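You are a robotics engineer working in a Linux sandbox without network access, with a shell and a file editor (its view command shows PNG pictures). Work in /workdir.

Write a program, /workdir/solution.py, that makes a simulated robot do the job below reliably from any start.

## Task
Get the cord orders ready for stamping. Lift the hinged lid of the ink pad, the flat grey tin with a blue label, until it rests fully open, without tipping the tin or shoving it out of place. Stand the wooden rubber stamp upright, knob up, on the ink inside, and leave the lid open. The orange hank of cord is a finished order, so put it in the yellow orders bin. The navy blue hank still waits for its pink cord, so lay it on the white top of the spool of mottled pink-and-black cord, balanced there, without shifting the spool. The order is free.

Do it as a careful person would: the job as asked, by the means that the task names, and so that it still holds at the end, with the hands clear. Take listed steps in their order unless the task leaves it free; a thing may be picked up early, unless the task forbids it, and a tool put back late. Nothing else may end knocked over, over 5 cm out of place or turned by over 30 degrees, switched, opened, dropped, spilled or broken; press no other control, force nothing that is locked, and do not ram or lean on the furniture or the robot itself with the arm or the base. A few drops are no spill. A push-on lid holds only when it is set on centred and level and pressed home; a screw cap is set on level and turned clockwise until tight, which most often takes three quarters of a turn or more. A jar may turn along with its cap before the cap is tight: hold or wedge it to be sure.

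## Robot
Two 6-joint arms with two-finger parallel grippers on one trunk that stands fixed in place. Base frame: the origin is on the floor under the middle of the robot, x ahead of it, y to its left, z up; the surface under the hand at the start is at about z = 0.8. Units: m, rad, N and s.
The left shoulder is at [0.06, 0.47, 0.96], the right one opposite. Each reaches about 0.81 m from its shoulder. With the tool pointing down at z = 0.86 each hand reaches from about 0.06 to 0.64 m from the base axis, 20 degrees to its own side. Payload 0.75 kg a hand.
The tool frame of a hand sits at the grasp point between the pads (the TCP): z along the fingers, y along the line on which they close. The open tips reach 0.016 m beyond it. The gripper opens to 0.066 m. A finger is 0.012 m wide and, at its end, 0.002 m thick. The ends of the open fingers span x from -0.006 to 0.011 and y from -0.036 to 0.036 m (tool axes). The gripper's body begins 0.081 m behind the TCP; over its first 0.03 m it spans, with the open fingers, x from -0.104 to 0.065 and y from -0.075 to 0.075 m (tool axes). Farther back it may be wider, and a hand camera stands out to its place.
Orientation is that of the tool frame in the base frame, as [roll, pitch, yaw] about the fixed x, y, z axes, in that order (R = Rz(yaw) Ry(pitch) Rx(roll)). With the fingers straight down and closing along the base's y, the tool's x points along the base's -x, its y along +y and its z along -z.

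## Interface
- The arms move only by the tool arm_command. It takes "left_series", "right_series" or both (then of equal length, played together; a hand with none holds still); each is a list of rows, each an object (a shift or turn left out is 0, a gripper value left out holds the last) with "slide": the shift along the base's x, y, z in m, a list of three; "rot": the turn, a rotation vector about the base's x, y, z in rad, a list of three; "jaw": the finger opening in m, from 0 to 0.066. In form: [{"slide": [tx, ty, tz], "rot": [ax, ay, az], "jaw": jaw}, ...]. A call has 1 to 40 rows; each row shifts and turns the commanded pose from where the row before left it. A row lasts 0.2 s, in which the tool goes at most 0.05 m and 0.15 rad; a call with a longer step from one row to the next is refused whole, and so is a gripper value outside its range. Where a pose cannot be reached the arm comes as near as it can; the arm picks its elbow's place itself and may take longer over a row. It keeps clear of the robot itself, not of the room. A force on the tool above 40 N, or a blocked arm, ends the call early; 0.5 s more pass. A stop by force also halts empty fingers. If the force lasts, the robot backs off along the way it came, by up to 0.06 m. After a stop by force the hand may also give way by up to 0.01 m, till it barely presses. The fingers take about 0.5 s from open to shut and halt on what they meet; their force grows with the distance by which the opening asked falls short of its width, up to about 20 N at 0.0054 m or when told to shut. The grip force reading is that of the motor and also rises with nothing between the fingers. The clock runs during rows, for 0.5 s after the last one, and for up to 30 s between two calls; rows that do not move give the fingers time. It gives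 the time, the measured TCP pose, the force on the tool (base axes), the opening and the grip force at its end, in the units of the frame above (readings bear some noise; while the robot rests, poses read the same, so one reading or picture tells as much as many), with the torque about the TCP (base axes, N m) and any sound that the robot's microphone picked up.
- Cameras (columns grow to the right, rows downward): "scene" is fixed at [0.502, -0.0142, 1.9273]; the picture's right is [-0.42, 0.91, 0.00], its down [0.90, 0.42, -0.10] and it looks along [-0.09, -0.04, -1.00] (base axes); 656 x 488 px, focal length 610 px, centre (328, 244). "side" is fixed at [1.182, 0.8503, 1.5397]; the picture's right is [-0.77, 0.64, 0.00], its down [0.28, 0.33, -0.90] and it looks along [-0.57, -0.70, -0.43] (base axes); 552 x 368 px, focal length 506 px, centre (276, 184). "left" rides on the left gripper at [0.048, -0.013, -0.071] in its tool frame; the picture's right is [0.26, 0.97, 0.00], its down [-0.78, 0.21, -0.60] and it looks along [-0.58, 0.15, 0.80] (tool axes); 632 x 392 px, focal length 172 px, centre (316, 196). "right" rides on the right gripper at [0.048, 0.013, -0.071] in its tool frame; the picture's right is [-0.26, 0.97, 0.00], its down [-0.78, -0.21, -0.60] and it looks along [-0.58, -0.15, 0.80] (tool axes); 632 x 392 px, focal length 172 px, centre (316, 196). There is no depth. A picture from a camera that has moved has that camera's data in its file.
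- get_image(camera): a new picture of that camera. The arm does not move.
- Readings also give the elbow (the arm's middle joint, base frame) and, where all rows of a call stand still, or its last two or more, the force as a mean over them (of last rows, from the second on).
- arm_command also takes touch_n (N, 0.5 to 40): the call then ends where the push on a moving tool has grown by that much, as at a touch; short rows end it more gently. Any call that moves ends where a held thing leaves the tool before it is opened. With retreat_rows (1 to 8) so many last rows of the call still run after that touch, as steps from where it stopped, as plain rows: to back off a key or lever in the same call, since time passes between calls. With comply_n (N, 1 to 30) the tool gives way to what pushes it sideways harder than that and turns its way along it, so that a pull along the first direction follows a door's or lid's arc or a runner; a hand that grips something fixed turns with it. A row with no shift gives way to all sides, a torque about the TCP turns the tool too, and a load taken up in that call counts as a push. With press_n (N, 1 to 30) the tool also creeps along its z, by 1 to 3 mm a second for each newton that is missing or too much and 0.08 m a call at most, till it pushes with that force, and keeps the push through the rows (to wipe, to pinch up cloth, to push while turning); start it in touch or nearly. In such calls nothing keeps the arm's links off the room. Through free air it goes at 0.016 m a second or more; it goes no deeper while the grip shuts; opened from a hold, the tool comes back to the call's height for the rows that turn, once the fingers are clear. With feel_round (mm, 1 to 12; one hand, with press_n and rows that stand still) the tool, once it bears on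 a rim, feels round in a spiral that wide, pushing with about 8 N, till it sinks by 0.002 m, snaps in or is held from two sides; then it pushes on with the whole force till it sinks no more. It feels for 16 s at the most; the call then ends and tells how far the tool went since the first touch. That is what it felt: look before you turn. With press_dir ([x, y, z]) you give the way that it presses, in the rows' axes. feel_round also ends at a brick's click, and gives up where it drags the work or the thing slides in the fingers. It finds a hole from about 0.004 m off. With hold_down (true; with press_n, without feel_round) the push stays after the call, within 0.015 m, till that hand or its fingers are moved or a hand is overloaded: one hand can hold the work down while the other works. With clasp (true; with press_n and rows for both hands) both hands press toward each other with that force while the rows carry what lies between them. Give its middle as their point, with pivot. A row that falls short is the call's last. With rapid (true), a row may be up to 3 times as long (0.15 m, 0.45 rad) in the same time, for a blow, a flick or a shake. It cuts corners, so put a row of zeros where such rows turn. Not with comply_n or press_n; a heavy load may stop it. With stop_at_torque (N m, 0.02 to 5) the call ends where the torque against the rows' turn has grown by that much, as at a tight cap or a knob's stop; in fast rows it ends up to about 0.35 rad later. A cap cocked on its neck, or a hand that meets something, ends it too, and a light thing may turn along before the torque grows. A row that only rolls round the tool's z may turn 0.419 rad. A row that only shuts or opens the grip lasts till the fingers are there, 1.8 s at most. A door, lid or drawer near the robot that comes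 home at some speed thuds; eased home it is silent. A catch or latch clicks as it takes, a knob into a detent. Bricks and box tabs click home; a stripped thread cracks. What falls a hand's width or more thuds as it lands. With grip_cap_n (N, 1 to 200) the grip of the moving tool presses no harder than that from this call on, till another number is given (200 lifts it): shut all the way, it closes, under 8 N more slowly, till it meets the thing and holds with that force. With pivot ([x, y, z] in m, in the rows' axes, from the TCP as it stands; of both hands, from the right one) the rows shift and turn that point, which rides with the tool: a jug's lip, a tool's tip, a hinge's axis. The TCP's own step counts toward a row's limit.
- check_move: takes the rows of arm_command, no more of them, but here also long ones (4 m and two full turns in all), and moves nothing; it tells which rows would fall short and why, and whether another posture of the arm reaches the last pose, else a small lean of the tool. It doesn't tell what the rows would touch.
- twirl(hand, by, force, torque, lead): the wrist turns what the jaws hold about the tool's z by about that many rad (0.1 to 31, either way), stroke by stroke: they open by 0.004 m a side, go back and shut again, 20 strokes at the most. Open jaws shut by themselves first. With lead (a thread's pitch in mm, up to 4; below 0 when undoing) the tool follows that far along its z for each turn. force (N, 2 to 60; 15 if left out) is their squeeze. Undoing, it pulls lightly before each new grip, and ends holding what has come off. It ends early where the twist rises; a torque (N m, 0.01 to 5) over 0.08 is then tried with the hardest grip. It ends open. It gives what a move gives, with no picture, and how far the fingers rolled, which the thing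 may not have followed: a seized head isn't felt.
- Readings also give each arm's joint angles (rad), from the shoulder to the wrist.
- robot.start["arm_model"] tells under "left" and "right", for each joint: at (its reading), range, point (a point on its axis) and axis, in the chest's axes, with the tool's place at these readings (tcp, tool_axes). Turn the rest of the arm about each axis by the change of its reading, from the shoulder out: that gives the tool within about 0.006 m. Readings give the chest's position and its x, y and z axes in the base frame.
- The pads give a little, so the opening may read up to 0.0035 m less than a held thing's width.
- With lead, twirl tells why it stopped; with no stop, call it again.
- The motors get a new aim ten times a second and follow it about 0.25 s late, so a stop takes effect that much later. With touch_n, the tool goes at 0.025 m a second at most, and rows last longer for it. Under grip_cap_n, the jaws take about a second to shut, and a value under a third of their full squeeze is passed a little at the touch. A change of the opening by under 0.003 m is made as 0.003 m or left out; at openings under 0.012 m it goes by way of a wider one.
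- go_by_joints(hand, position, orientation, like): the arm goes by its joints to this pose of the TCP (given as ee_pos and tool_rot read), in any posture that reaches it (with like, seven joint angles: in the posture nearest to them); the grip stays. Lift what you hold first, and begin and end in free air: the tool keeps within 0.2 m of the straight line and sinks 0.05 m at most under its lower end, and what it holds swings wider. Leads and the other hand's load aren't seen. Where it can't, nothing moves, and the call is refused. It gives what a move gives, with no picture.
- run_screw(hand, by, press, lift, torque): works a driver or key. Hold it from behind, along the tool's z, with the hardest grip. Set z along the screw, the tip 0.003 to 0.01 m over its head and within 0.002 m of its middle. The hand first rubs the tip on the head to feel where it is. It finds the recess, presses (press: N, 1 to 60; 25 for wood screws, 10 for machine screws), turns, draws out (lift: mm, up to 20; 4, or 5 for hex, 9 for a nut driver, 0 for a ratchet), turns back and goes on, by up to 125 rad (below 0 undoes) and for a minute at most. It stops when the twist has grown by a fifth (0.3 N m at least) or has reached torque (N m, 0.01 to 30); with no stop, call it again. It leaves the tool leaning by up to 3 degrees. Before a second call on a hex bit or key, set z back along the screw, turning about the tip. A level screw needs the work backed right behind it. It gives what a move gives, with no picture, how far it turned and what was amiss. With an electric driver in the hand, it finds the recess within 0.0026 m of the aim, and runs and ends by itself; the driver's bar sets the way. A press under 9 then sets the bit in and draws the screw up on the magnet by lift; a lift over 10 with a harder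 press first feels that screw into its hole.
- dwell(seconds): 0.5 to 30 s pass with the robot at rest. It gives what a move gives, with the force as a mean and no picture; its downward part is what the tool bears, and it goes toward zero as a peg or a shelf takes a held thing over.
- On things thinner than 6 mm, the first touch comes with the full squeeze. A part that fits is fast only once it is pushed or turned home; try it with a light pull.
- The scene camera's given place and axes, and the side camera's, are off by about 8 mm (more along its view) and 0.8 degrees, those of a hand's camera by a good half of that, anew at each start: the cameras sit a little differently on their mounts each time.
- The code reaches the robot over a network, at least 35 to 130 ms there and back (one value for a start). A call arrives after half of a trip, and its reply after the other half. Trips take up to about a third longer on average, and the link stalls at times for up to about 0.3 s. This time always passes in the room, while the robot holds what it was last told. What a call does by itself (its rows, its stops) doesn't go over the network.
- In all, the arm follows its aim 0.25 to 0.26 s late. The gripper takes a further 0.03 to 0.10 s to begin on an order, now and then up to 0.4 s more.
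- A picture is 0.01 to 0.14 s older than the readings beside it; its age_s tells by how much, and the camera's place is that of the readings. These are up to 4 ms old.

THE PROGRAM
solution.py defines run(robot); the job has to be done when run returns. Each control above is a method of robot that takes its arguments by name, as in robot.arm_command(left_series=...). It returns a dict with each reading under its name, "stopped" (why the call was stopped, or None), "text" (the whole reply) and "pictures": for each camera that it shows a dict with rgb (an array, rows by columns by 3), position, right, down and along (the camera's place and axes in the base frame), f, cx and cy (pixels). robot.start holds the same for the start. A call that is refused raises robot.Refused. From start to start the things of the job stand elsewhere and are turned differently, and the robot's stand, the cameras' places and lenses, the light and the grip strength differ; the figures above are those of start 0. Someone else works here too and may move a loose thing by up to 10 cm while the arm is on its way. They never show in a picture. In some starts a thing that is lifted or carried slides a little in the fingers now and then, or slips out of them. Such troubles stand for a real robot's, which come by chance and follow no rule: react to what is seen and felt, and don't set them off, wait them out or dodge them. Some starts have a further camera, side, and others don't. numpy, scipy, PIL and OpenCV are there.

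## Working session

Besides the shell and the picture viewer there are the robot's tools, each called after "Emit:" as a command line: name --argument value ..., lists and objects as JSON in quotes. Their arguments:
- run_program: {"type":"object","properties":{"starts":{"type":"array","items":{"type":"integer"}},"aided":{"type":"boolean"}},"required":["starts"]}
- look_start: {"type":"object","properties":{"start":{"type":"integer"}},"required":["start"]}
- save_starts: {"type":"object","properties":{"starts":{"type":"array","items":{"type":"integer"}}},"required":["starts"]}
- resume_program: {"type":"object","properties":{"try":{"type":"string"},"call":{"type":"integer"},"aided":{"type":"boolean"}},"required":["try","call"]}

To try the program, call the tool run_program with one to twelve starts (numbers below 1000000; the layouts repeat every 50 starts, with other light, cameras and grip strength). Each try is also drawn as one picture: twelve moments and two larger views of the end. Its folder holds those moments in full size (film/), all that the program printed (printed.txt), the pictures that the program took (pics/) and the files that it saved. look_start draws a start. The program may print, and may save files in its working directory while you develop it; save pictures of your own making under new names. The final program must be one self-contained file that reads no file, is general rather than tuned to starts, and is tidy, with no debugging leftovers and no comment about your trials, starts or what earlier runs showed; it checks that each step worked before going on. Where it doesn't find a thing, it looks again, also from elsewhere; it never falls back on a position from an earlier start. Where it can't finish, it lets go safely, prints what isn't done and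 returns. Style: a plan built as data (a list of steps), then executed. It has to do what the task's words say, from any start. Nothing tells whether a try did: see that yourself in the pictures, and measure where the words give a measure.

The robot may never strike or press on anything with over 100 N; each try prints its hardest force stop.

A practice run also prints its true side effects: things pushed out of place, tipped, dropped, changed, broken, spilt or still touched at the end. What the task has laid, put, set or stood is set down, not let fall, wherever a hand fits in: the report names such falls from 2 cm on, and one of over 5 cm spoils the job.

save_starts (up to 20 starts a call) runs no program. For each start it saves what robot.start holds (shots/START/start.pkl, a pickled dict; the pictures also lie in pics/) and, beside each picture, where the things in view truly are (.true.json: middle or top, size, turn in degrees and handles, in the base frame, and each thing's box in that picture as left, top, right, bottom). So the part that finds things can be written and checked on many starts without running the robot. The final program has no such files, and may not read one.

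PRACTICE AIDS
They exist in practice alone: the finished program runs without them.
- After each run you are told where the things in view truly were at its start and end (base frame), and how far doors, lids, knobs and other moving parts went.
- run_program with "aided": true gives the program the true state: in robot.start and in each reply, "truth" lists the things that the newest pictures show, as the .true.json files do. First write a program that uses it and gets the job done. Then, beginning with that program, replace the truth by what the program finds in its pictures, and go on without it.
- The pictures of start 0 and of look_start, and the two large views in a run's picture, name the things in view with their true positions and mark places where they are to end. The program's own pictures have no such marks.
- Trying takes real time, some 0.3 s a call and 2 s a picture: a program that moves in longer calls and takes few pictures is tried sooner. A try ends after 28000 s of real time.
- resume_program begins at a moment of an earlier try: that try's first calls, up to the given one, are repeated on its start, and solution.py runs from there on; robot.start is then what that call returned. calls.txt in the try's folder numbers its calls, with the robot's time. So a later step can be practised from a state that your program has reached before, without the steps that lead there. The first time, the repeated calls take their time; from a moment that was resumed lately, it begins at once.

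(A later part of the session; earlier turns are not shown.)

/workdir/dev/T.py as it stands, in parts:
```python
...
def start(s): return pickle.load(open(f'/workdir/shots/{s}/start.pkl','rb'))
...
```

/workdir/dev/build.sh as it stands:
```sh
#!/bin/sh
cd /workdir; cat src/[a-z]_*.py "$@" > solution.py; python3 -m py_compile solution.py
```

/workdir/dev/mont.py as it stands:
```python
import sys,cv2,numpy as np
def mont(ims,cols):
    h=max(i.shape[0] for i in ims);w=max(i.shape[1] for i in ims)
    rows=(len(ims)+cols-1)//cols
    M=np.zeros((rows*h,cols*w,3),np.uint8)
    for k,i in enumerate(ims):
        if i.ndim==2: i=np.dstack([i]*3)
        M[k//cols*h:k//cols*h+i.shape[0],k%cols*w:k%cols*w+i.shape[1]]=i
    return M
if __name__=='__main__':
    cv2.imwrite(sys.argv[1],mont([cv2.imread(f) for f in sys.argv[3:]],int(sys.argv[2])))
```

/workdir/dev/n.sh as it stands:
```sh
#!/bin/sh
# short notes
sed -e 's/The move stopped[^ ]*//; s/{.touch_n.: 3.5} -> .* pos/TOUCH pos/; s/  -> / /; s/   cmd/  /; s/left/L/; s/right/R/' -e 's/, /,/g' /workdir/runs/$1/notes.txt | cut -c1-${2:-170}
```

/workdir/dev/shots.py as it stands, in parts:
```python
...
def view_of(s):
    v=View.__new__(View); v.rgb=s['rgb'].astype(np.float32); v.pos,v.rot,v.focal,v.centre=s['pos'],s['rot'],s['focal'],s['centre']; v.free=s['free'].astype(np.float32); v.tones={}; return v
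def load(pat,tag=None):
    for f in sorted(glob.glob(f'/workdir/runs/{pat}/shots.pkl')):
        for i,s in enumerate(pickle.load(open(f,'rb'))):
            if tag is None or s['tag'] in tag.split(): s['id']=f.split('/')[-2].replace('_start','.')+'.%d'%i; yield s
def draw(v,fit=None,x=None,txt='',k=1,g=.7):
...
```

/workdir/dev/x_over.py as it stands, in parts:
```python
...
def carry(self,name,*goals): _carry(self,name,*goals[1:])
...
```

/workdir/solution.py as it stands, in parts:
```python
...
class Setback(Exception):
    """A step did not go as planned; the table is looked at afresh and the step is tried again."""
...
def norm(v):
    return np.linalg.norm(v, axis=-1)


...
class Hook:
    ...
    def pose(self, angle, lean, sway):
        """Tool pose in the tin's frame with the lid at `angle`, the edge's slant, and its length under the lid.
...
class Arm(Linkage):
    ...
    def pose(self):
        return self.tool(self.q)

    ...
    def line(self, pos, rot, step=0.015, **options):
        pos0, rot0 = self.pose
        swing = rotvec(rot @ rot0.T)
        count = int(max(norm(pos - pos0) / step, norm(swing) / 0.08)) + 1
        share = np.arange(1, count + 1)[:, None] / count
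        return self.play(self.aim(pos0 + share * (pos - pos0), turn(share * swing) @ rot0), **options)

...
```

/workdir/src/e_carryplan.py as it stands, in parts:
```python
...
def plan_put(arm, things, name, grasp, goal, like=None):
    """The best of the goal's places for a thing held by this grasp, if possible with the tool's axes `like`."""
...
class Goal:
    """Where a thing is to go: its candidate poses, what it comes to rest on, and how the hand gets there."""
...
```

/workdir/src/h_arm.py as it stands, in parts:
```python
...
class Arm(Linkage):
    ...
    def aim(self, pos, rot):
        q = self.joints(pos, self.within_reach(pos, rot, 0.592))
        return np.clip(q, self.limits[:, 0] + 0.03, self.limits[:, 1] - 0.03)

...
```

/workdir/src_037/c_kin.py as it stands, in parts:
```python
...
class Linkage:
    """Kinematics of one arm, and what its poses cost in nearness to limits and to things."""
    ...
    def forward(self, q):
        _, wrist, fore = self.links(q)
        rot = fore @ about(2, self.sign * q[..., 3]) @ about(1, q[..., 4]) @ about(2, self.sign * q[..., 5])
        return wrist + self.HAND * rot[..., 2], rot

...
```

Emit:
run_program --starts '[194]' --aided true

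```text
start 194: the program ran to its end; ended at 135 s after 51 calls; force stops 0; side effects: none; picture: runs/042_start194/film.png
truly, at the start (base frame, m): ink pad's lid middle [0.278, 0.084, 0.818], turned to -0.0 degrees (shut 0.0, open 130.0); rubber stamp middle [0.317, 0.22, 0.839], turned 37.0 degrees; ink pad middle [0.276, 0.079, 0.808], turned 164.0 degrees; orange hank of cord middle [0.333, -0.111, 0.815], turned -160.0 degrees; order bin middle [0.646, -0.145, 0.862], turned -8.0 degrees; navy blue hank of cord middle [0.458, 0.338, 0.815], turned 140.0 degrees; pink camouflage cord spool middle [0.548, 0.129, 0.859], turned -179.0 degrees; pink camouflage cord end middle [0.527, 0.077, 0.804]; white cord spool middle [0.597, 0.266, 0.856], turned -90.0 degrees; scale's gram and metre key middle [0.563, -0.441, 0.838], slid to -0.0 (shut 0.0, open 0.004); scale's ZERO key middle [0.563, -0.413, 0.838], slid to -0.0 (shut 0.0, open 0.004); scale's ON key middle [0.563, -0.385, 0.838], slid to -0.0 (shut 0.0, open 0.004)
truly, at the end (base frame, m): ink pad's lid middle [0.278, 0.084, 0.818], turned to -0.0 degrees (shut 0.0, open 130.0); rubber stamp middle [0.317, 0.22, 0.839], turned 37.0 degrees; ink pad middle [0.276, 0.079, 0.808], turned 164.0 degrees; orange hank of cord middle [0.64, -0.183, 0.819], turned 36.0 degrees; order bin middle [0.646, -0.145, 0.863], turned -8.0 degrees; navy blue hank of cord middle [0.458, 0.338, 0.815], turned 140.0 degrees; pink camouflage cord spool middle [0.548, 0.129, 0.859], turned -179.0 degrees; scale's gram and metre key middle [0.563, -0.441, 0.838], slid to -0.0 (shut 0.0, open 0.004); scale's ZERO key middle [0.563, -0.413, 0.838], slid to -0.0 (shut 0.0, open 0.004); scale's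 ON key middle [0.563, -0.385, 0.838], slid to -0.0 (shut 0.0, open 0.004)
truly, parts that move: ink pad's lid turns from 0 (shut) to 130 (open) degrees: -0 at the start, -0 to -0 on the way, -0 at the end; scale's gram and metre key slides from 0 (shut) to 4 (open) mm: -0 at the start, -0 to -0 on the way, -0 at the end; scale's ZERO key slides from 0 (shut) to 4 (open) mm: -0 at the start, -0 to -0 on the way, -0 at the end; scale's ON key slides from 0 (shut) to 4 (open) mm: -0 at the start, -0 to -0 on the way, -0 at the end; scale pan slides from -2 (shut) to 8 (open) mm: -0 at the start, -0 to -0 on the way, -0 at the end
Setback: the orange is not where it was seen
All done.
```

```bash
cd /workdir && sh dev/n.sh 042_start194 170
```

```text
survey#0 t8 ti(276,79,808)+6+9 st(317,220,839)+5+10 or(333,-111,815)+7+9 na(458,338,815)+7+9 bi(646,-145,862)+3+8 pink? lid 0/-0.0 S2
== the spool of pink-and-black cord is picked out
  look#1 l spool 1 [6 2 8] [2 0 1 0] q1.00 n300 w0.0661
  pinkness 0.88
survey#2 t24 ti(276,79,808)+1+8 st(317,220,839)-1+8 or(333,-111,815)+1+7 na(458,338,815)+1+8 bi(646,-145,862)-3+6 pi(548,129,859)+0+8 lid 0/-0.0 S2
== the orange hank lies in the yellow bin
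  look#3 r orange [0 0 0] [0 0 0 0] q0.00 n364 w0.0661
SETBACK the orange is not where it was seen
survey#4 t52 ti(276,79,808)+1+8 st(317,220,839)-1+8 or(315,-177,815)+0+7 na(458,338,815)+1+8 bi(646,-145,862)-3+6 pi(548,129,859)+0+8 lid 0/-0.0 S2
== the orange hank lies in the yellow bin
  look#5 r orange [-3 12  2] [-2 -1  0  0] q0.81 n344 w0.0661
  look#6 r orange [ 3 -3  2] [0 1 0 0] q0.72 n416 w0.0661
   R 0.052  pos [0.3174,-0.1826,0.849] w 0.0522 F [-4.7,-4.5,2.8] 
   R -1 TOUCH pos [0.3163,-0.1793,0.8164] w 0.0522 F [0.4,0.5,-0.7] 
   R 0  pos [0.3162,-0.1791,0.8193] w 0.0189 F [2.5,3.7,-0.1] 
  held#7 w0.0189
  held#8 w0.0185
  look#9 r bin [-1 -7  1] [2 0 2 0] q0.93 n484 w0.0185
  held#10 w0.0185
   R 0.04  pos [0.6388,-0.1798,0.9118] w 0.0395 F [-16.2,-7.5,-3.4] 
survey#11 t135 ti(276,79,808)+1+8 st(317,220,839)-1+8 or(640,-183,819)+1+7 na(458,338,815)+1+8 bi(646,-145,863)-3+6 pi(548,129,859)+0+8 lid 0/-0.0 S2
```

```bash
cd /workdir && export OMP_NUM_THREADS=1 OPENBLAS_NUM_THREADS=1; python3 - <<'E'
import sys; sys.path.insert(0,'dev'); from ed import sub
sub('e','''is weighed as well

''','''is weighed as well
    fallback: 'Goal' = None

    def choices(self):
        return [self, self.fallback] if self.fallback else [self]

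''')
sub('e','''IN_BIN = Goal('bin', places_in_bin, hover=0.125, jaw=0.03, press=0, patience=60, doubt=0.015, dear=13.5)
OVER_BIN = replace(IN_BIN, places=places_over_bin, hover=0.09, jaw=0.04)
''','''OVER_BIN = Goal('bin', places_over_bin, hover=0.09, jaw=0.04, press=0, patience=60, doubt=0.015, dear=13.5)
IN_BIN = replace(OVER_BIN, places=places_in_bin, hover=0.125, jaw=0.03, fallback=OVER_BIN)
''')
sub('i','''    def carry(self, name, *goals):
        """Takes a thing to the first of the goals that can be reached, if need be by way of a free spot."""
        for goal in goals:
''','''    def carry(self, name, aim):
        """Takes a thing to its goal, if need be by way of a free spot."""
        for goal in aim.choices():
''')
sub('i','''            put, _ = plan_put(arm, self.things, name, plan.grasp, goal, like=put.rot)
            if not np.isfinite(put.cost):
                raise''','''            for goal in plan.goal.choices():
                put, _ = plan_put(arm, self.things, name, plan.grasp, goal, like=plan.put.rot)
                if np.isfinite(put.cost):
                    break
            else:
                raise''')
sub('i',"job.carry('orange', IN_BIN, OVER_BIN)","job.carry('orange', IN_BIN)")
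E
cat > dev/p_off.py <<'E'
exec(open('/workdir/dev/shots.py').read())
P=pickle.load(open('/workdir/runs/041_start86/plays.pkl','rb')); L=open('/workdir/runs/041_start86/notes.txt').read().split('\n')
k=[i for i,l in enumerate(L) if 'off its aim' in l][0]; a=Linkage(T.start(36),'right')
for p in P:
    if k-1<=p['line']<=k: print(p['line'],len(p['path']),'aim',a.forward(p['path'][-1])[0],'got',a.forward(p['q1'])[0],'dq',p['q1']-p['path'][-1],'q',p['q1'],p['F'])
S=pickle.load(open('/workdir/runs/041_start86/shots.pkl','rb'))
cv2.imwrite('/tmp/v.png',np.hstack([draw(view_of(S[i])) for i in (7,8)]))
print(S[7]['true']['order bin']['centre'],S[9]['true']['order bin']['centre'],S[8]['true']['orange hank of cord'])
E
python3 dev/p_off.py
```

```text
14 3 aim [ 0.538 -0.164  0.975] got [ 0.539 -0.163  0.977] dq [ 0.001 -0.002 -0.002 -0.    -0.006  0.001] q [ 0.576  0.732  0.729 -0.015  1.553  0.463] [-24.1, -15.6, -7.9]
15 6 aim [ 0.539 -0.164  0.913] got [ 0.537 -0.163  0.915] dq [ 0.001 -0.022  0.032  0.003 -0.022  0.002] q [ 0.574  0.823  0.764 -0.007  1.524  0.462] [-7.1, -4.1, 3.2]
15 1 aim [ 0.539 -0.164  0.913] got [ 0.537 -0.165  0.909] dq [-0.001  0.001  0.008 -0.002  0.001  0.002] q [ 0.572  0.846  0.739 -0.012  1.546  0.463] [-25.2, -15.4, -4.1]
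15 1 aim [ 0.539 -0.164  0.913] got [ 0.538 -0.165  0.91 ] dq [-0.001  0.004  0.003 -0.002  0.004 -0.006] q [ 0.572  0.849  0.734 -0.012  1.549  0.454] [-19.0, -12.6, -4.2]
15 1 aim [ 0.539 -0.164  0.913] got [ 0.543 -0.162  0.921] dq [-0.001  0.004 -0.036 -0.001  0.011  0.002] q [ 0.572  0.849  0.696 -0.011  1.556  0.462] [-5.0, -3.7, -8.0]
[0.574, -0.156, 0.862] [0.574, -0.156, 0.862] {'name': 'orange hank of cord', 'centre': [0.553, -0.159, 0.962], 'size': [0.134, 0.029, 0.029], 'yaw': -171.0, 'tilt': 17, 'foot_top_z': [0.928, 0.996]}
```

```bash
cd /workdir && python3 - <<'E'
import sys; sys.path.insert(0,'dev'); from ed import sub
sub('h','''        for _ in range(4):
            self.line(pos, rot, step)
            step = min(step, 0.006)
            if norm(self.pose[0] - pos) < tolerance:
                return
        if norm(self.pose[0] - pos) > 0.008:
            raise Setback(f'the {self.hand} arm stays {np.round(self.pose[0] - pos, 3)} off its aim')
''','''        for near_enough in [tolerance] * 3 + [0.008] * 3:
            self.line(pos, rot, step)
            step = min(step, 0.006)
            if norm(self.pose[0] - pos) < near_enough:
                return
        raise Setback(f'the {self.hand} arm stays {np.round(self.pose[0] - pos, 3)} off its aim')
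''')
E
sh dev/build.sh; awk 'length>120' solution.py
```

```text
(no output)
```

Emit:
run_program --starts '[45,46,47,48,49]'

```text
start 45: the program ran to its end; ended at 323 s after 146 calls; force stops 0; side effects: none; picture: runs/043_start45/film.png
truly, at the start (base frame, m): ink pad's lid middle [0.31, 0.04, 0.818], turned to -0.0 degrees (shut 0.0, open 130.0); rubber stamp middle [0.377, 0.175, 0.839], turned 78.0 degrees; ink pad middle [0.305, 0.04, 0.808], turned 94.0 degrees; orange hank of cord middle [0.285, -0.137, 0.815], turned 130.0 degrees; order bin middle [0.645, -0.188, 0.862], turned -120.0 degrees; navy blue hank of cord middle [0.476, 0.315, 0.815], turned 3.0 degrees; pink camouflage cord spool middle [0.575, 0.017, 0.859], turned -104.0 degrees; white cord spool middle [0.597, 0.216, 0.856], turned -90.0 degrees
truly, at the end (base frame, m): ink pad's lid middle [0.219, -0.04, 0.849], turned to 130.0 degrees (shut 0.0, open 130.0); rubber stamp middle [0.278, -0.033, 0.853], turned 95.0 degrees; ink pad middle [0.282, -0.035, 0.808], turned 94.0 degrees; orange hank of cord middle [0.616, -0.151, 0.819], turned 150.0 degrees; order bin middle [0.645, -0.188, 0.863], turned -120.0 degrees; navy blue hank of cord middle [0.565, 0.011, 0.93], turned -53.0 degrees; pink camouflage cord spool middle [0.575, 0.017, 0.859], turned -104.0 degrees; scale's ZERO key middle [0.563, -0.463, 0.838], slid to -0.0 (shut 0.0, open 0.004); scale's gram and metre key middle [0.563, -0.491, 0.838], slid to -0.0 (shut 0.0, open 0.004); scale's ON key middle [0.563, -0.435, 0.838], slid to -0.0 (shut 0.0, open 0.004)
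truly, parts that move: ink pad's lid turns from 0 (shut) to 130 (open) degrees: -0 at the start, -0 to 130 on the way, 130 at the end; scale's ZERO key slides from 0 (shut) to 4 (open) mm: -0 at the start, -0 to -0 on the way, -0 at the end; scale's gram and metre key slides from 0 (shut) to 4 (open) mm: -0 at the start, -0 to -0 on the way, -0 at the end; scale's ON key slides from 0 (shut) to 4 (open) mm: -0 at the start, -0 to -0 on the way, -0 at the end; scale pan slides from -2 (shut) to 8 (open) mm: -0 at the start, -0 to -0 on the way, -0 at the end
Setback: the tin is not where it was seen
All done.

start 46: the program ran to its end; ended at 250 s after 127 calls; force stops 0; side effects: none; picture: runs/043_start46/film.png
truly, at the start (base frame, m): ink pad's lid middle [0.373, 0.017, 0.818], turned to -0.0 degrees (shut 0.0, open 130.0); rubber stamp middle [0.423, 0.153, 0.839], turned 92.0 degrees; ink pad middle [0.378, 0.017, 0.808], turned -91.0 degrees; orange hank of cord middle [0.368, -0.125, 0.815], turned 65.0 degrees; order bin middle [0.619, -0.202, 0.862], turned 97.0 degrees; navy blue hank of cord middle [0.329, 0.179, 0.815], turned -130.0 degrees; pink camouflage cord spool middle [0.55, 0.074, 0.859], turned -102.0 degrees; white cord spool middle [0.597, 0.216, 0.856], turned -90.0 degrees
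truly, at the end (base frame, m): ink pad's lid middle [0.443, 0.016, 0.849], turned to 130.0 degrees (shut 0.0, open 130.0); rubber stamp middle [0.372, 0.018, 0.853], turned 88.0 degrees; ink pad middle [0.38, 0.017, 0.808], turned -91.0 degrees; orange hank of cord middle [0.596, -0.207, 0.819], turned 6.0 degrees; order bin middle [0.619, -0.202, 0.863], turned 97.0 degrees; navy blue hank of cord middle [0.547, 0.072, 0.93], turned 121.0 degrees; pink camouflage cord spool middle [0.552, 0.073, 0.859], turned -102.0 degrees; scale's ZERO key middle [0.563, -0.463, 0.838], slid to -0.0 (shut 0.0, open 0.004); scale's gram and metre key middle [0.563, -0.491, 0.838], slid to -0.0 (shut 0.0, open 0.004); scale's ON key middle [0.563, -0.435, 0.838], slid to -0.0 (shut 0.0, open 0.004)
truly, parts that move: ink pad's lid turns from 0 (shut) to 130 (open) degrees: -0 at the start, -0 to 130 on the way, 130 at the end; scale's ZERO key slides from 0 (shut) to 4 (open) mm: -0 at the start, -0 to -0 on the way, -0 at the end; scale's gram and metre key slides from 0 (shut) to 4 (open) mm: -0 at the start, -0 to -0 on the way, -0 at the end; scale's ON key slides from 0 (shut) to 4 (open) mm: -0 at the start, -0 to -0 on the way, -0 at the end; scale pan slides from -2 (shut) to 8 (open) mm: -0 at the start, -0 to -0 on the way, -0 at the end
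All done.

start 47: the program ran to its end; ended at 301 s after 152 calls; force stops 0; side effects: none; picture: runs/043_start47/film.png
truly, at the start (base frame, m): ink pad's lid middle [0.354, 0.128, 0.818], turned to -0.0 degrees (shut 0.0, open 130.0); rubber stamp middle [0.306, 0.263, 0.839], turned 144.0 degrees; ink pad middle [0.357, 0.133, 0.808], turned -38.0 degrees; orange hank of cord middle [0.326, -0.094, 0.815], turned 146.0 degrees; order bin middle [0.554, -0.241, 0.862], turned -91.0 degrees; navy blue hank of cord middle [0.423, 0.395, 0.815], turned -107.0 degrees; pink camouflage cord spool middle [0.562, -0.048, 0.859], turned -166.0 degrees; white cord spool middle [0.597, 0.216, 0.856], turned -90.0 degrees; pink camouflage cord end middle [0.553, -0.103, 0.804]
truly, at the end (base frame, m): ink pad's lid middle [0.445, 0.131, 0.849], turned to 129.9 degrees (shut 0.0, open 130.0); rubber stamp middle [0.4, 0.084, 0.853], turned 140.0 degrees; ink pad middle [0.404, 0.083, 0.808], turned -41.0 degrees; orange hank of cord middle [0.55, -0.242, 0.819], turned 180.0 degrees; order bin middle [0.555, -0.24, 0.863], turned -90.0 degrees; navy blue hank of cord middle [0.56, -0.05, 0.93], turned -53.0 degrees; pink camouflage cord spool middle [0.562, -0.048, 0.859], turned -166.0 degrees; scale's ZERO key middle [0.563, -0.463, 0.838], slid to -0.0 (shut 0.0, open 0.004); scale's gram and metre key middle [0.563, -0.491, 0.838], slid to -0.0 (shut 0.0, open 0.004); scale's ON key middle [0.563, -0.435, 0.838], slid to -0.0 (shut 0.0, open 0.004)
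truly, parts that move: ink pad's lid turns from 0 (shut) to 130 (open) degrees: -0 at the start, -0 to 130 on the way, 129.9 at the end; scale's ZERO key slides from 0 (shut) to 4 (open) mm: -0 at the start, -0 to -0 on the way, -0 at the end; scale's gram and metre key slides from 0 (shut) to 4 (open) mm: -0 at the start, -0 to -0 on the way, -0 at the end; scale's ON key slides from 0 (shut) to 4 (open) mm: -0 at the start, -0 to -0 on the way, -0 at the end; scale pan slides from -2 (shut) to 8 (open) mm: -0 at the start, -0 to -0 on the way, -0 at the end
Setback: the navy may have been moved
Setback: the tin is not where it was seen
All done.

start 48: the program ran to its end; ended at 282 s after 134 calls; force stops 0; side effects: none; picture: runs/043_start48/film.png
truly, at the start (base frame, m): ink pad's lid middle [0.443, -0.065, 0.818], turned to -0.0 degrees (shut 0.0, open 130.0); rubber stamp middle [0.527, 0.125, 0.839], turned -89.0 degrees; ink pad middle [0.448, -0.065, 0.808], turned -89.0 degrees; orange hank of cord middle [0.39, -0.237, 0.815], turned -53.0 degrees; order bin middle [0.698, -0.242, 0.862], turned 87.0 degrees; navy blue hank of cord middle [0.428, 0.111, 0.815], turned -55.0 degrees; pink camouflage cord spool middle [0.649, -0.038, 0.859], turned 175.0 degrees; pink camouflage cord end middle [0.623, -0.088, 0.804]
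truly, at the end (base frame, m): ink pad's lid middle [0.457, -0.079, 0.849], turned to 129.9 degrees (shut 0.0, open 130.0); rubber stamp middle [0.384, -0.074, 0.853], turned -91.0 degrees; ink pad middle [0.394, -0.079, 0.808], turned -90.0 degrees; orange hank of cord middle [0.66, -0.243, 0.819], turned -4.0 degrees; order bin middle [0.698, -0.242, 0.863], turned 87.0 degrees; navy blue hank of cord middle [0.649, -0.042, 0.93], turned -118.0 degrees; pink camouflage cord spool middle [0.649, -0.038, 0.859], turned 175.0 degrees
truly, parts that move: ink pad's lid turns from 0 (shut) to 130 (open) degrees: -0 at the start, -0 to 130 on the way, 129.9 at the end; scale's ON key slides from 0 (shut) to 4 (open) mm: -0 at the start, -0 to -0 on the way, -0 at the end; scale's ZERO key slides from 0 (shut) to 4 (open) mm: -0 at the start, -0 to -0 on the way, -0 at the end; scale's gram and metre key slides from 0 (shut) to 4 (open) mm: -0 at the start, -0 to -0 on the way, -0 at the end; scale pan slides from -2 (shut) to 8 (open) mm: -0 at the start, -0 to -0 on the way, -0 at the end
Setback: the tin is not where it was seen
All done.

start 49: the program ran to its end; ended at 247 s after 118 calls; force stops 0; side effects: none; picture: runs/043_start49/film.png
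truly, at the start (base frame, m): ink pad's lid middle [0.41, 0.087, 0.818], turned to -0.0 degrees (shut 0.0, open 130.0); rubber stamp middle [0.502, 0.245, 0.839], turned -163.0 degrees; ink pad middle [0.405, 0.084, 0.808], turned 119.0 degrees; orange hank of cord middle [0.367, -0.064, 0.815], turned -31.0 degrees; order bin middle [0.578, -0.17, 0.862], turned 85.0 degrees; navy blue hank of cord middle [0.354, 0.246, 0.815], turned 58.0 degrees; pink camouflage cord spool middle [0.638, 0.078, 0.859], turned 132.0 degrees; pink camouflage cord end middle [0.585, 0.06, 0.804]; white cord spool middle [0.647, 0.266, 0.856], turned -90.0 degrees
truly, at the end (base frame, m): ink pad's lid middle [0.347, 0.052, 0.849], turned to 130.0 degrees (shut 0.0, open 130.0); rubber stamp middle [0.404, 0.084, 0.853], turned 120.0 degrees; ink pad middle [0.401, 0.083, 0.808], turned 120.0 degrees; orange hank of cord middle [0.549, -0.17, 0.819], turned -3.0 degrees; order bin middle [0.578, -0.17, 0.863], turned 85.0 degrees; navy blue hank of cord middle [0.629, 0.079, 0.93], turned -19.0 degrees; pink camouflage cord spool middle [0.638, 0.078, 0.859], turned 131.0 degrees
truly, parts that move: ink pad's lid turns from 0 (shut) to 130 (open) degrees: -0 at the start, -0 to 130 on the way, 130 at the end; scale's ON key slides from 0 (shut) to 4 (open) mm: -0 at the start, -0 to -0 on the way, -0 at the end; scale's ZERO key slides from 0 (shut) to 4 (open) mm: -0 at the start, -0 to -0 on the way, -0 at the end; scale pan slides from -2 (shut) to 8 (open) mm: -0 at the start, -0 to -0 on the way, -0 at the end; scale's gram and metre key slides from 0 (shut) to 4 (open) mm: -0 at the start, -0 to -0 on the way, -0 at the end
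All done.
```

```bash
cd /workdir && ls && wc -l solution.py && sh -c 'cat src/[a-z]_*.py | cmp - solution.py && echo same' && md5sum solution.py
```

```text
__pycache__
dev
pics
runs
set
shots
solution.py
src
src_037
start0
1814 solution.py
same
c2494cbd0235675451ffcabc7854c6ff  solution.py
```

Emit:
run_program --starts '[339,340,342,344,327,333,301,312,318,305]'

```text
start 339: the program ran to its end; ended at 284 s after 142 calls; force stops 0; side effects: none; picture: runs/044_start339/film.png
truly, at the start (base frame, m): ink pad's lid middle [0.393, -0.093, 0.818], turned to -0.0 degrees (shut 0.0, open 130.0); rubber stamp middle [0.449, 0.116, 0.839], turned 88.0 degrees; ink pad middle [0.388, -0.093, 0.808], turned 85.0 degrees; orange hank of cord middle [0.331, -0.226, 0.815], turned 158.0 degrees; order bin middle [0.608, -0.276, 0.862], turned 98.0 degrees; navy blue hank of cord middle [0.352, 0.201, 0.815], turned -24.0 degrees; pink camouflage cord spool middle [0.542, -0.071, 0.859], turned 172.0 degrees; pink camouflage cord end middle [0.513, -0.119, 0.804]; white cord spool middle [0.597, 0.166, 0.856], turned -90.0 degrees
truly, at the end (base frame, m): ink pad's lid middle [0.319, -0.084, 0.849], turned to 128.5 degrees (shut 0.0, open 130.0); rubber stamp middle [0.384, -0.087, 0.853], turned 83.0 degrees; ink pad middle [0.381, -0.091, 0.808], turned 83.0 degrees; orange hank of cord middle [0.581, -0.279, 0.819], turned -173.0 degrees; order bin middle [0.608, -0.276, 0.863], turned 98.0 degrees; navy blue hank of cord middle [0.539, -0.071, 0.93], turned -61.0 degrees; pink camouflage cord spool middle [0.542, -0.071, 0.859], turned 172.0 degrees; scale's ON key middle [0.563, -0.485, 0.838], slid to -0.0 (shut 0.0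, open 0.004); scale's ZERO key middle [0.563, -0.513, 0.838], slid to -0.0 (shut 0.0, open 0.004); scale's gram and metre key middle [0.563, -0.541, 0.838], slid to -0.0 (shut 0.0, open 0.004)
truly, parts that move: ink pad's lid turns from 0 (shut) to 130 (open) degrees: -0 at the start, -0 to 128.5 on the way, 128.5 at the end; scale's ON key slides from 0 (shut) to 4 (open) mm: -0 at the start, -0 to -0 on the way, -0 at the end; scale's ZERO key slides from 0 (shut) to 4 (open) mm: -0 at the start, -0 to -0 on the way, -0 at the end; scale's gram and metre key slides from 0 (shut) to 4 (open) mm: -0 at the start, -0 to -0 on the way, -0 at the end; scale pan slides from -2 (shut) to 8 (open) mm: -0 at the start, -0 to -0 on the way, -0 at the end
All done.

start 340: the program ran to its end; ended at 353 s after 156 calls; force stops 0; side effects: none; picture: runs/044_start340/film.png
truly, at the start (base frame, m): ink pad's lid middle [0.32, 0.086, 0.818], turned to -0.0 degrees (shut 0.0, open 130.0); rubber stamp middle [0.326, 0.198, 0.839], turned 118.0 degrees; ink pad middle [0.325, 0.087, 0.808], turned -77.0 degrees; orange hank of cord middle [0.381, -0.071, 0.815], turned -106.0 degrees; order bin middle [0.569, -0.095, 0.862], turned 87.0 degrees; navy blue hank of cord middle [0.414, 0.35, 0.815], turned -153.0 degrees; pink camouflage cord spool middle [0.587, 0.069, 0.859], turned -126.0 degrees
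truly, at the end (base frame, m): ink pad's lid middle [0.389, 0.102, 0.849], turned to 130.0 degrees (shut 0.0, open 130.0); rubber stamp middle [0.326, 0.088, 0.853], turned 101.0 degrees; ink pad middle [0.328, 0.088, 0.808], turned -77.0 degrees; orange hank of cord middle [0.533, -0.096, 0.819], turned 179.0 degrees; order bin middle [0.568, -0.095, 0.862], turned 88.0 degrees; navy blue hank of cord middle [0.592, 0.079, 0.93], turned 156.0 degrees; pink camouflage cord spool middle [0.588, 0.069, 0.859], turned -126.0 degrees; scale's gram and metre key middle [0.563, -0.441, 0.838], slid to -0.0 (shut 0.0, open 0.004); scale's ZERO key middle [0.563, -0.413, 0.838], slid to -0.0 (shut 0.0, open 0.004); scale's ON key middle [0.563, -0.385, 0.838], slid to -0.0 (shut 0.0, open 0.004)
truly, parts that move: ink pad's lid turns from 0 (shut) to 130 (open) degrees: -0 at the start, -0 to 130 on the way, 130 at the end; scale's gram and metre key slides from 0 (shut) to 4 (open) mm: -0 at the start, -0 to -0 on the way, -0 at the end; scale's ZERO key slides from 0 (shut) to 4 (open) mm: -0 at the start, -0 to -0 on the way, -0 at the end; scale's ON key slides from 0 (shut) to 4 (open) mm: -0 at the start, -0 to -0 on the way, -0 at the end; scale pan slides from -2 (shut) to 8 (open) mm: -0 at the start, -0 to -0 on the way, -0 at the end
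Setback: the orange may have been moved
Setback: the tin is not where it was seen
Setback: the tin is not where it was seen
Setback: the tin may have been moved
All done.

start 342: the program ran to its end; ended at 305 s after 155 calls; force stops 0; side effects: none; picture: runs/044_start342/film.png
truly, at the start (base frame, m): ink pad's lid middle [0.467, 0.039, 0.818], turned to -0.0 degrees (shut 0.0, open 130.0); rubber stamp middle [0.378, 0.179, 0.839], turned 32.0 degrees; ink pad middle [0.466, 0.044, 0.808], turned 10.0 degrees; orange hank of cord middle [0.319, -0.159, 0.815], turned 105.0 degrees; order bin middle [0.572, -0.211, 0.862], turned -95.0 degrees; navy blue hank of cord middle [0.433, 0.354, 0.815], turned -80.0 degrees; pink camouflage cord spool middle [0.6, -0.059, 0.859], turned 81.0 degrees; white cord spool middle [0.597, 0.216, 0.856], turned -90.0 degrees; pink camouflage cord end middle [0.553, -0.029, 0.804]
truly, at the end (base frame, m): ink pad's lid middle [0.457, 0.105, 0.849], turned to 130.0 degrees (shut 0.0, open 130.0); rubber stamp middle [0.467, 0.04, 0.853], turned 7.0 degrees; ink pad middle [0.466, 0.043, 0.808], turned 8.0 degrees; orange hank of cord middle [0.542, -0.206, 0.819], turned 174.0 degrees; order bin middle [0.573, -0.21, 0.863], turned -96.0 degrees; navy blue hank of cord middle [0.599, -0.062, 0.93], turned -148.0 degrees; pink camouflage cord spool middle [0.601, -0.059, 0.859], turned 81.0 degrees; scale's ZERO key middle [0.563, -0.463, 0.838], slid to -0.0 (shut 0.0, open 0.004); scale's gram and metre key middle [0.563, -0.491, 0.838], slid to -0.0 (shut 0.0, open 0.004); scale's ON key middle [0.563, -0.435, 0.838], slid to -0.0 (shut 0.0, open 0.004)
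truly, parts that move: ink pad's lid turns from 0 (shut) to 130 (open) degrees: -0 at the start, -0 to 130 on the way, 130 at the end; scale's ZERO key slides from 0 (shut) to 4 (open) mm: -0 at the start, -0 to -0 on the way, -0 at the end; scale's gram and metre key slides from 0 (shut) to 4 (open) mm: -0 at the start, -0 to -0 on the way, -0 at the end; scale's ON key slides from 0 (shut) to 4 (open) mm: -0 at the start, -0 to -0 on the way, -0 at the end; scale pan slides from -2 (shut) to 8 (open) mm: -0 at the start, -0 to -0 on the way, -0 at the end
All done.

start 344: the program ran to its end; ended at 321 s after 142 calls; force stops 0; side effects: none; picture: runs/044_start344/film.png
truly, at the start (base frame, m): ink pad's lid middle [0.278, 0.084, 0.818], turned to -0.0 degrees (shut 0.0, open 130.0); rubber stamp middle [0.317, 0.22, 0.839], turned 37.0 degrees; ink pad middle [0.276, 0.079, 0.808], turned 164.0 degrees; orange hank of cord middle [0.333, -0.111, 0.815], turned -160.0 degrees; order bin middle [0.646, -0.145, 0.862], turned -8.0 degrees; navy blue hank of cord middle [0.458, 0.338, 0.815], turned 140.0 degrees; pink camouflage cord spool middle [0.548, 0.129, 0.859], turned -179.0 degrees; pink camouflage cord end middle [0.527, 0.077, 0.804]; white cord spool middle [0.597, 0.266, 0.856], turned -90.0 degrees
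truly, at the end (base frame, m): ink pad's lid middle [0.26, 0.018, 0.849], turned to 130.0 degrees (shut 0.0, open 130.0); rubber stamp middle [0.28, 0.086, 0.853], turned -17.0 degrees; ink pad middle [0.276, 0.078, 0.808], turned 165.0 degrees; orange hank of cord middle [0.649, -0.168, 0.819], turned -57.0 degrees; order bin middle [0.646, -0.145, 0.863], turned -8.0 degrees; navy blue hank of cord middle [0.55, 0.127, 0.93], turned 139.0 degrees; pink camouflage cord spool middle [0.548, 0.129, 0.859], turned -179.0 degrees; scale's gram and metre key middle [0.563, -0.441, 0.838], slid to -0.0 (shut 0.0, open 0.004); scale's ZERO key middle [0.563, -0.413, 0.838], slid to -0.0 (shut 0.0, open 0.004); scale's ON key middle [0.563, -0.385, 0.838], slid to -0.0 (shut 0.0, open 0.004)
truly, parts that move: ink pad's lid turns from 0 (shut) to 130 (open) degrees: -0 at the start, -0 to 130 on the way, 130 at the end; scale's gram and metre key slides from 0 (shut) to 4 (open) mm: -0 at the start, -0 to -0 on the way, -0 at the end; scale's ZERO key slides from 0 (shut) to 4 (open) mm: -0 at the start, -0 to -0 on the way, -0 at the end; scale's ON key slides from 0 (shut) to 4 (open) mm: -0 at the start, -0 to -0 on the way, -0 at the end; scale pan slides from -2 (shut) to 8 (open) mm: -0 at the start, -0 to -0 on the way, -0 at the end
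Setback: the orange may have been moved
All done.

start 327: the program ran to its end; ended at 398 s after 187 calls; force stops 0; side effects: none; picture: runs/044_start327/film.png
truly, at the start (base frame, m): ink pad's lid middle [0.491, -0.02, 0.818], turned to -0.0 degrees (shut 0.0, open 130.0); rubber stamp middle [0.312, 0.292, 0.839], turned 141.0 degrees; ink pad middle [0.486, -0.021, 0.808], turned 100.0 degrees; orange hank of cord middle [0.334, -0.109, 0.815], turned -171.0 degrees; order bin middle [0.55, -0.18, 0.862], turned -90.0 degrees; navy blue hank of cord middle [0.351, 0.397, 0.815], turned 158.0 degrees; pink camouflage cord spool middle [0.549, 0.114, 0.859], turned 26.0 degrees; pink camouflage cord end middle [0.547, 0.17, 0.804]; white cord spool middle [0.597, 0.266, 0.856], turned -90.0 degrees
truly, at the end (base frame, m): ink pad's lid middle [0.407, -0.045, 0.849], turned to 130.0 degrees (shut 0.0, open 130.0); rubber stamp middle [0.467, -0.025, 0.853], turned 105.0 degrees; ink pad middle [0.467, -0.028, 0.808], turned 106.0 degrees; orange hank of cord middle [0.522, -0.183, 0.819], turned 178.0 degrees; order bin middle [0.55, -0.18, 0.863], turned -90.0 degrees; navy blue hank of cord middle [0.548, 0.118, 0.93], turned -62.0 degrees; pink camouflage cord spool middle [0.549, 0.114, 0.859], turned 25.0 degrees; scale's gram and metre key middle [0.563, -0.441, 0.838], slid to -0.0 (shut 0.0, open 0.004); scale's ZERO key middle [0.563, -0.413, 0.838], slid to -0.0 (shut 0.0, open 0.004); scale's ON key middle [0.563, -0.385, 0.838], slid to -0.0 (shut 0.0, open 0.004)
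truly, parts that move: ink pad's lid turns from 0 (shut) to 130 (open) degrees: -0 at the start, -0 to 130 on the way, 130 at the end; scale's gram and metre key slides from 0 (shut) to 4 (open) mm: -0 at the start, -0 to -0 on the way, -0 at the end; scale's ZERO key slides from 0 (shut) to 4 (open) mm: -0 at the start, -0 to -0 on the way, -0 at the end; scale's ON key slides from 0 (shut) to 4 (open) mm: -0 at the start, -0 to -0 on the way, -0 at the end; scale pan slides from -2 (shut) to 8 (open) mm: -0 at the start, -0 to -0 on the way, -0 at the end
Setback: the orange is not where it was seen
Setback: the fingers did not close on the tab
All done.

start 333: the program ran to its end; ended at 250 s after 126 calls; force stops 0; side effects: none; picture: runs/044_start333/film.png
truly, at the start (base frame, m): ink pad's lid middle [0.319, 0.056, 0.818], turned to -0.0 degrees (shut 0.0, open 130.0); rubber stamp middle [0.37, 0.209, 0.839], turned 61.0 degrees; ink pad middle [0.319, 0.061, 0.808], turned -2.0 degrees; orange hank of cord middle [0.472, 0.051, 0.815], turned -93.0 degrees; order bin middle [0.61, -0.139, 0.862], turned 9.0 degrees; navy blue hank of cord middle [0.479, 0.404, 0.815], turned 85.0 degrees; pink camouflage cord spool middle [0.581, 0.099, 0.859], turned -58.0 degrees; white cord spool middle [0.597, 0.266, 0.856], turned -90.0 degrees
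truly, at the end (base frame, m): ink pad's lid middle [0.322, 0.127, 0.849], turned to 130.0 degrees (shut 0.0, open 130.0); rubber stamp middle [0.317, 0.063, 0.853], turned 0.0 degrees; ink pad middle [0.32, 0.064, 0.808], turned -2.0 degrees; orange hank of cord middle [0.631, -0.162, 0.819], turned -81.0 degrees; order bin middle [0.61, -0.139, 0.863], turned 9.0 degrees; navy blue hank of cord middle [0.586, 0.099, 0.93], turned 149.0 degrees; pink camouflage cord spool middle [0.581, 0.099, 0.859], turned -58.0 degrees; scale's gram and metre key middle [0.563, -0.441, 0.838], slid to -0.0 (shut 0.0, open 0.004); scale's ZERO key middle [0.563, -0.413, 0.838], slid to -0.0 (shut 0.0, open 0.004); scale's ON key middle [0.563, -0.385, 0.838], slid to -0.0 (shut 0.0, open 0.004)
truly, parts that move: ink pad's lid turns from 0 (shut) to 130 (open) degrees: -0 at the start, -0 to 130 on the way, 130 at the end; scale's gram and metre key slides from 0 (shut) to 4 (open) mm: -0 at the start, -0 to -0 on the way, -0 at the end; scale's ZERO key slides from 0 (shut) to 4 (open) mm: -0 at the start, -0 to -0 on the way, -0 at the end; scale's ON key slides from 0 (shut) to 4 (open) mm: -0 at the start, -0 to -0 on the way, -0 at the end; scale pan slides from -2 (shut) to 8 (open) mm: -0 at the start, -0 to -0 on the way, -0 at the end
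All done.

start 301: the program ran to its end; ended at 241 s after 119 calls; force stops 0; side effects: none; picture: runs/044_start301/film.png
truly, at the start (base frame, m): ink pad's lid middle [0.328, 0.024, 0.818], turned to -0.0 degrees (shut 0.0, open 130.0); rubber stamp middle [0.44, 0.213, 0.839], turned -38.0 degrees; ink pad middle [0.333, 0.026, 0.808], turned -68.0 degrees; orange hank of cord middle [0.42, -0.176, 0.815], turned 100.0 degrees; order bin middle [0.605, -0.213, 0.862], turned 92.0 degrees; navy blue hank of cord middle [0.47, 0.379, 0.815], turned 44.0 degrees; pink camouflage cord spool middle [0.579, -0.046, 0.859], turned 150.0 degrees; white cord spool middle [0.597, 0.216, 0.856], turned -90.0 degrees; pink camouflage cord end middle [0.534, -0.08, 0.804]
truly, at the end (base frame, m): ink pad's lid middle [0.394, 0.05, 0.849], turned to 130.0 degrees (shut 0.0, open 130.0); rubber stamp middle [0.332, 0.025, 0.853], turned -69.0 degrees; ink pad middle [0.335, 0.027, 0.808], turned -69.0 degrees; orange hank of cord middle [0.585, -0.21, 0.819], turned 180.0 degrees; order bin middle [0.605, -0.213, 0.863], turned 92.0 degrees; navy blue hank of cord middle [0.579, -0.052, 0.93], turned 126.0 degrees; pink camouflage cord spool middle [0.58, -0.047, 0.859], turned 150.0 degrees; scale's ZERO key middle [0.563, -0.463, 0.838], slid to -0.0 (shut 0.0, open 0.004); scale's gram and metre key middle [0.563, -0.491, 0.838], slid to -0.0 (shut 0.0, open 0.004); scale's ON key middle [0.563, -0.435, 0.838], slid to -0.0 (shut 0.0, open 0.004)
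truly, parts that move: ink pad's lid turns from 0 (shut) to 130 (open) degrees: -0 at the start, -0 to 130 on the way, 130 at the end; scale's ZERO key slides from 0 (shut) to 4 (open) mm: -0 at the start, -0 to -0 on the way, -0 at the end; scale's gram and metre key slides from 0 (shut) to 4 (open) mm: -0 at the start, -0 to -0 on the way, -0 at the end; scale's ON key slides from 0 (shut) to 4 (open) mm: -0 at the start, -0 to -0 on the way, -0 at the end; scale pan slides from -2 (shut) to 8 (open) mm: -0 at the start, -0 to -0 on the way, -0 at the end
All done.

start 312: the program ran to its end; ended at 247 s after 130 calls; force stops 0; side effects: none; picture: runs/044_start312/film.png
truly, at the start (base frame, m): ink pad's lid middle [0.333, -0.009, 0.818], turned to -0.0 degrees (shut 0.0, open 130.0); rubber stamp middle [0.412, 0.156, 0.839], turned 167.0 degrees; ink pad middle [0.338, -0.009, 0.808], turned -85.0 degrees; orange hank of cord middle [0.388, -0.183, 0.815], turned -1.0 degrees; order bin middle [0.626, -0.187, 0.862], turned -105.0 degrees; navy blue hank of cord middle [0.3, 0.178, 0.815], turned 43.0 degrees; pink camouflage cord spool middle [0.555, 0.057, 0.859], turned 83.0 degrees; pink camouflage cord end middle [0.507, 0.086, 0.804]; white cord spool middle [0.597, 0.216, 0.856], turned -90.0 degrees
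truly, at the end (base frame, m): ink pad's lid middle [0.397, -0.005, 0.849], turned to 130.0 degrees (shut 0.0, open 130.0); rubber stamp middle [0.329, -0.01, 0.853], turned 95.0 degrees; ink pad middle [0.335, -0.01, 0.808], turned -85.0 degrees; orange hank of cord middle [0.582, -0.178, 0.819], turned -14.0 degrees; order bin middle [0.626, -0.187, 0.863], turned -105.0 degrees; navy blue hank of cord middle [0.551, 0.06, 0.93], turned -41.0 degrees; pink camouflage cord spool middle [0.555, 0.057, 0.859], turned 83.0 degrees; scale's ZERO key middle [0.563, -0.463, 0.838], slid to -0.0 (shut 0.0, open 0.004); scale's gram and metre key middle [0.563, -0.491, 0.838], slid to -0.0 (shut 0.0, open 0.004); scale's ON key middle [0.563, -0.435, 0.838], slid to -0.0 (shut 0.0, open 0.004)
truly, parts that move: ink pad's lid turns from 0 (shut) to 130 (open) degrees: -0 at the start, -0 to 130 on the way, 130 at the end; scale's ZERO key slides from 0 (shut) to 4 (open) mm: -0 at the start, -0 to -0 on the way, -0 at the end; scale's gram and metre key slides from 0 (shut) to 4 (open) mm: -0 at the start, -0 to -0 on the way, -0 at the end; scale's ON key slides from 0 (shut) to 4 (open) mm: -0 at the start, -0 to -0 on the way, -0 at the end; scale pan slides from -2 (shut) to 8 (open) mm: -0 at the start, -0 to -0 on the way, -0 at the end
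All done.

start 318: the program ran to its end; ended at 240 s after 126 calls; force stops 0; side effects: none; picture: runs/044_start318/film.png
truly, at the start (base frame, m): ink pad's lid middle [0.344, -0.018, 0.818], turned to -0.0 degrees (shut 0.0, open 130.0); rubber stamp middle [0.438, 0.123, 0.839], turned 41.0 degrees; ink pad middle [0.341, -0.023, 0.808], turned 150.0 degrees; orange hank of cord middle [0.392, -0.259, 0.815], turned -173.0 degrees; order bin middle [0.631, -0.24, 0.862], turned -78.0 degrees; navy blue hank of cord middle [0.434, 0.26, 0.815], turned 26.0 degrees; pink camouflage cord spool middle [0.54, 0.011, 0.859], turned 163.0 degrees; pink camouflage cord end middle [0.504, -0.032, 0.804]; white cord spool middle [0.597, 0.166, 0.856], turned -90.0 degrees
truly, at the end (base frame, m): ink pad's lid middle [0.308, -0.08, 0.849], turned to 130.0 degrees (shut 0.0, open 130.0); rubber stamp middle [0.341, -0.019, 0.853], turned -29.0 degrees; ink pad middle [0.34, -0.025, 0.808], turned 150.0 degrees; orange hank of cord middle [0.606, -0.247, 0.819], turned -166.0 degrees; order bin middle [0.634, -0.24, 0.863], turned -78.0 degrees; navy blue hank of cord middle [0.538, 0.014, 0.93], turned -39.0 degrees; pink camouflage cord spool middle [0.54, 0.011, 0.859], turned 163.0 degrees; scale's ON key middle [0.563, -0.485, 0.838], slid to -0.0 (shut 0.0, open 0.004); scale's ZERO key middle [0.563, -0.513, 0.838], slid to -0.0 (shut 0.0, open 0.004); scale's gram and metre key middle [0.563, -0.541, 0.838], slid to -0.0 (shut 0.0, open 0.004)
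truly, parts that move: ink pad's lid turns from 0 (shut) to 130 (open) degrees: -0 at the start, -0 to 130 on the way, 130 at the end; scale's ON key slides from 0 (shut) to 4 (open) mm: -0 at the start, -0 to -0 on the way, -0 at the end; scale's ZERO key slides from 0 (shut) to 4 (open) mm: -0 at the start, -0 to -0 on the way, -0 at the end; scale's gram and metre key slides from 0 (shut) to 4 (open) mm: -0 at the start, -0 to -0 on the way, -0 at the end; scale pan slides from -2 (shut) to 8 (open) mm: -0 at the start, -0 to -0 on the way, -0 at the end
All done.

start 305: the program ran to its end; ended at 251 s after 127 calls; force stops 0; side effects: none; picture: runs/044_start305/film.png
truly, at the start (base frame, m): ink pad's lid middle [0.393, -0.078, 0.818], turned to -0.0 degrees (shut 0.0, open 130.0); rubber stamp middle [0.443, 0.049, 0.839], turned 15.0 degrees; ink pad middle [0.394, -0.083, 0.808], turned -169.0 degrees; orange hank of cord middle [0.331, -0.211, 0.815], turned 138.0 degrees; order bin middle [0.584, -0.202, 0.862], turned -179.0 degrees; navy blue hank of cord middle [0.493, 0.289, 0.815], turned 53.0 degrees; pink camouflage cord spool middle [0.619, 0.031, 0.859], turned -89.0 degrees
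truly, at the end (base frame, m): ink pad's lid middle [0.407, -0.151, 0.849], turned to 130.0 degrees (shut 0.0, open 130.0); rubber stamp middle [0.396, -0.091, 0.853], turned 11.0 degrees; ink pad middle [0.395, -0.089, 0.808], turned -169.0 degrees; orange hank of cord middle [0.581, -0.227, 0.819], turned 88.0 degrees; order bin middle [0.585, -0.202, 0.863], turned -179.0 degrees; navy blue hank of cord middle [0.618, 0.038, 0.93], turned -43.0 degrees; pink camouflage cord spool middle [0.619, 0.031, 0.859], turned -89.0 degrees
truly, parts that move: ink pad's lid turns from 0 (shut) to 130 (open) degrees: -0 at the start, -0 to 130 on the way, 130 at the end; scale's ON key slides from 0 (shut) to 4 (open) mm: -0 at the start, -0 to -0 on the way, -0 at the end; scale's ZERO key slides from 0 (shut) to 4 (open) mm: -0 at the start, -0 to -0 on the way, -0 at the end; scale's gram and metre key slides from 0 (shut) to 4 (open) mm: -0 at the start, -0 to -0 on the way, -0 at the end; scale pan slides from -2 (shut) to 8 (open) mm: -0 at the start, -0 to -0 on the way, -0 at the end
All done.
```

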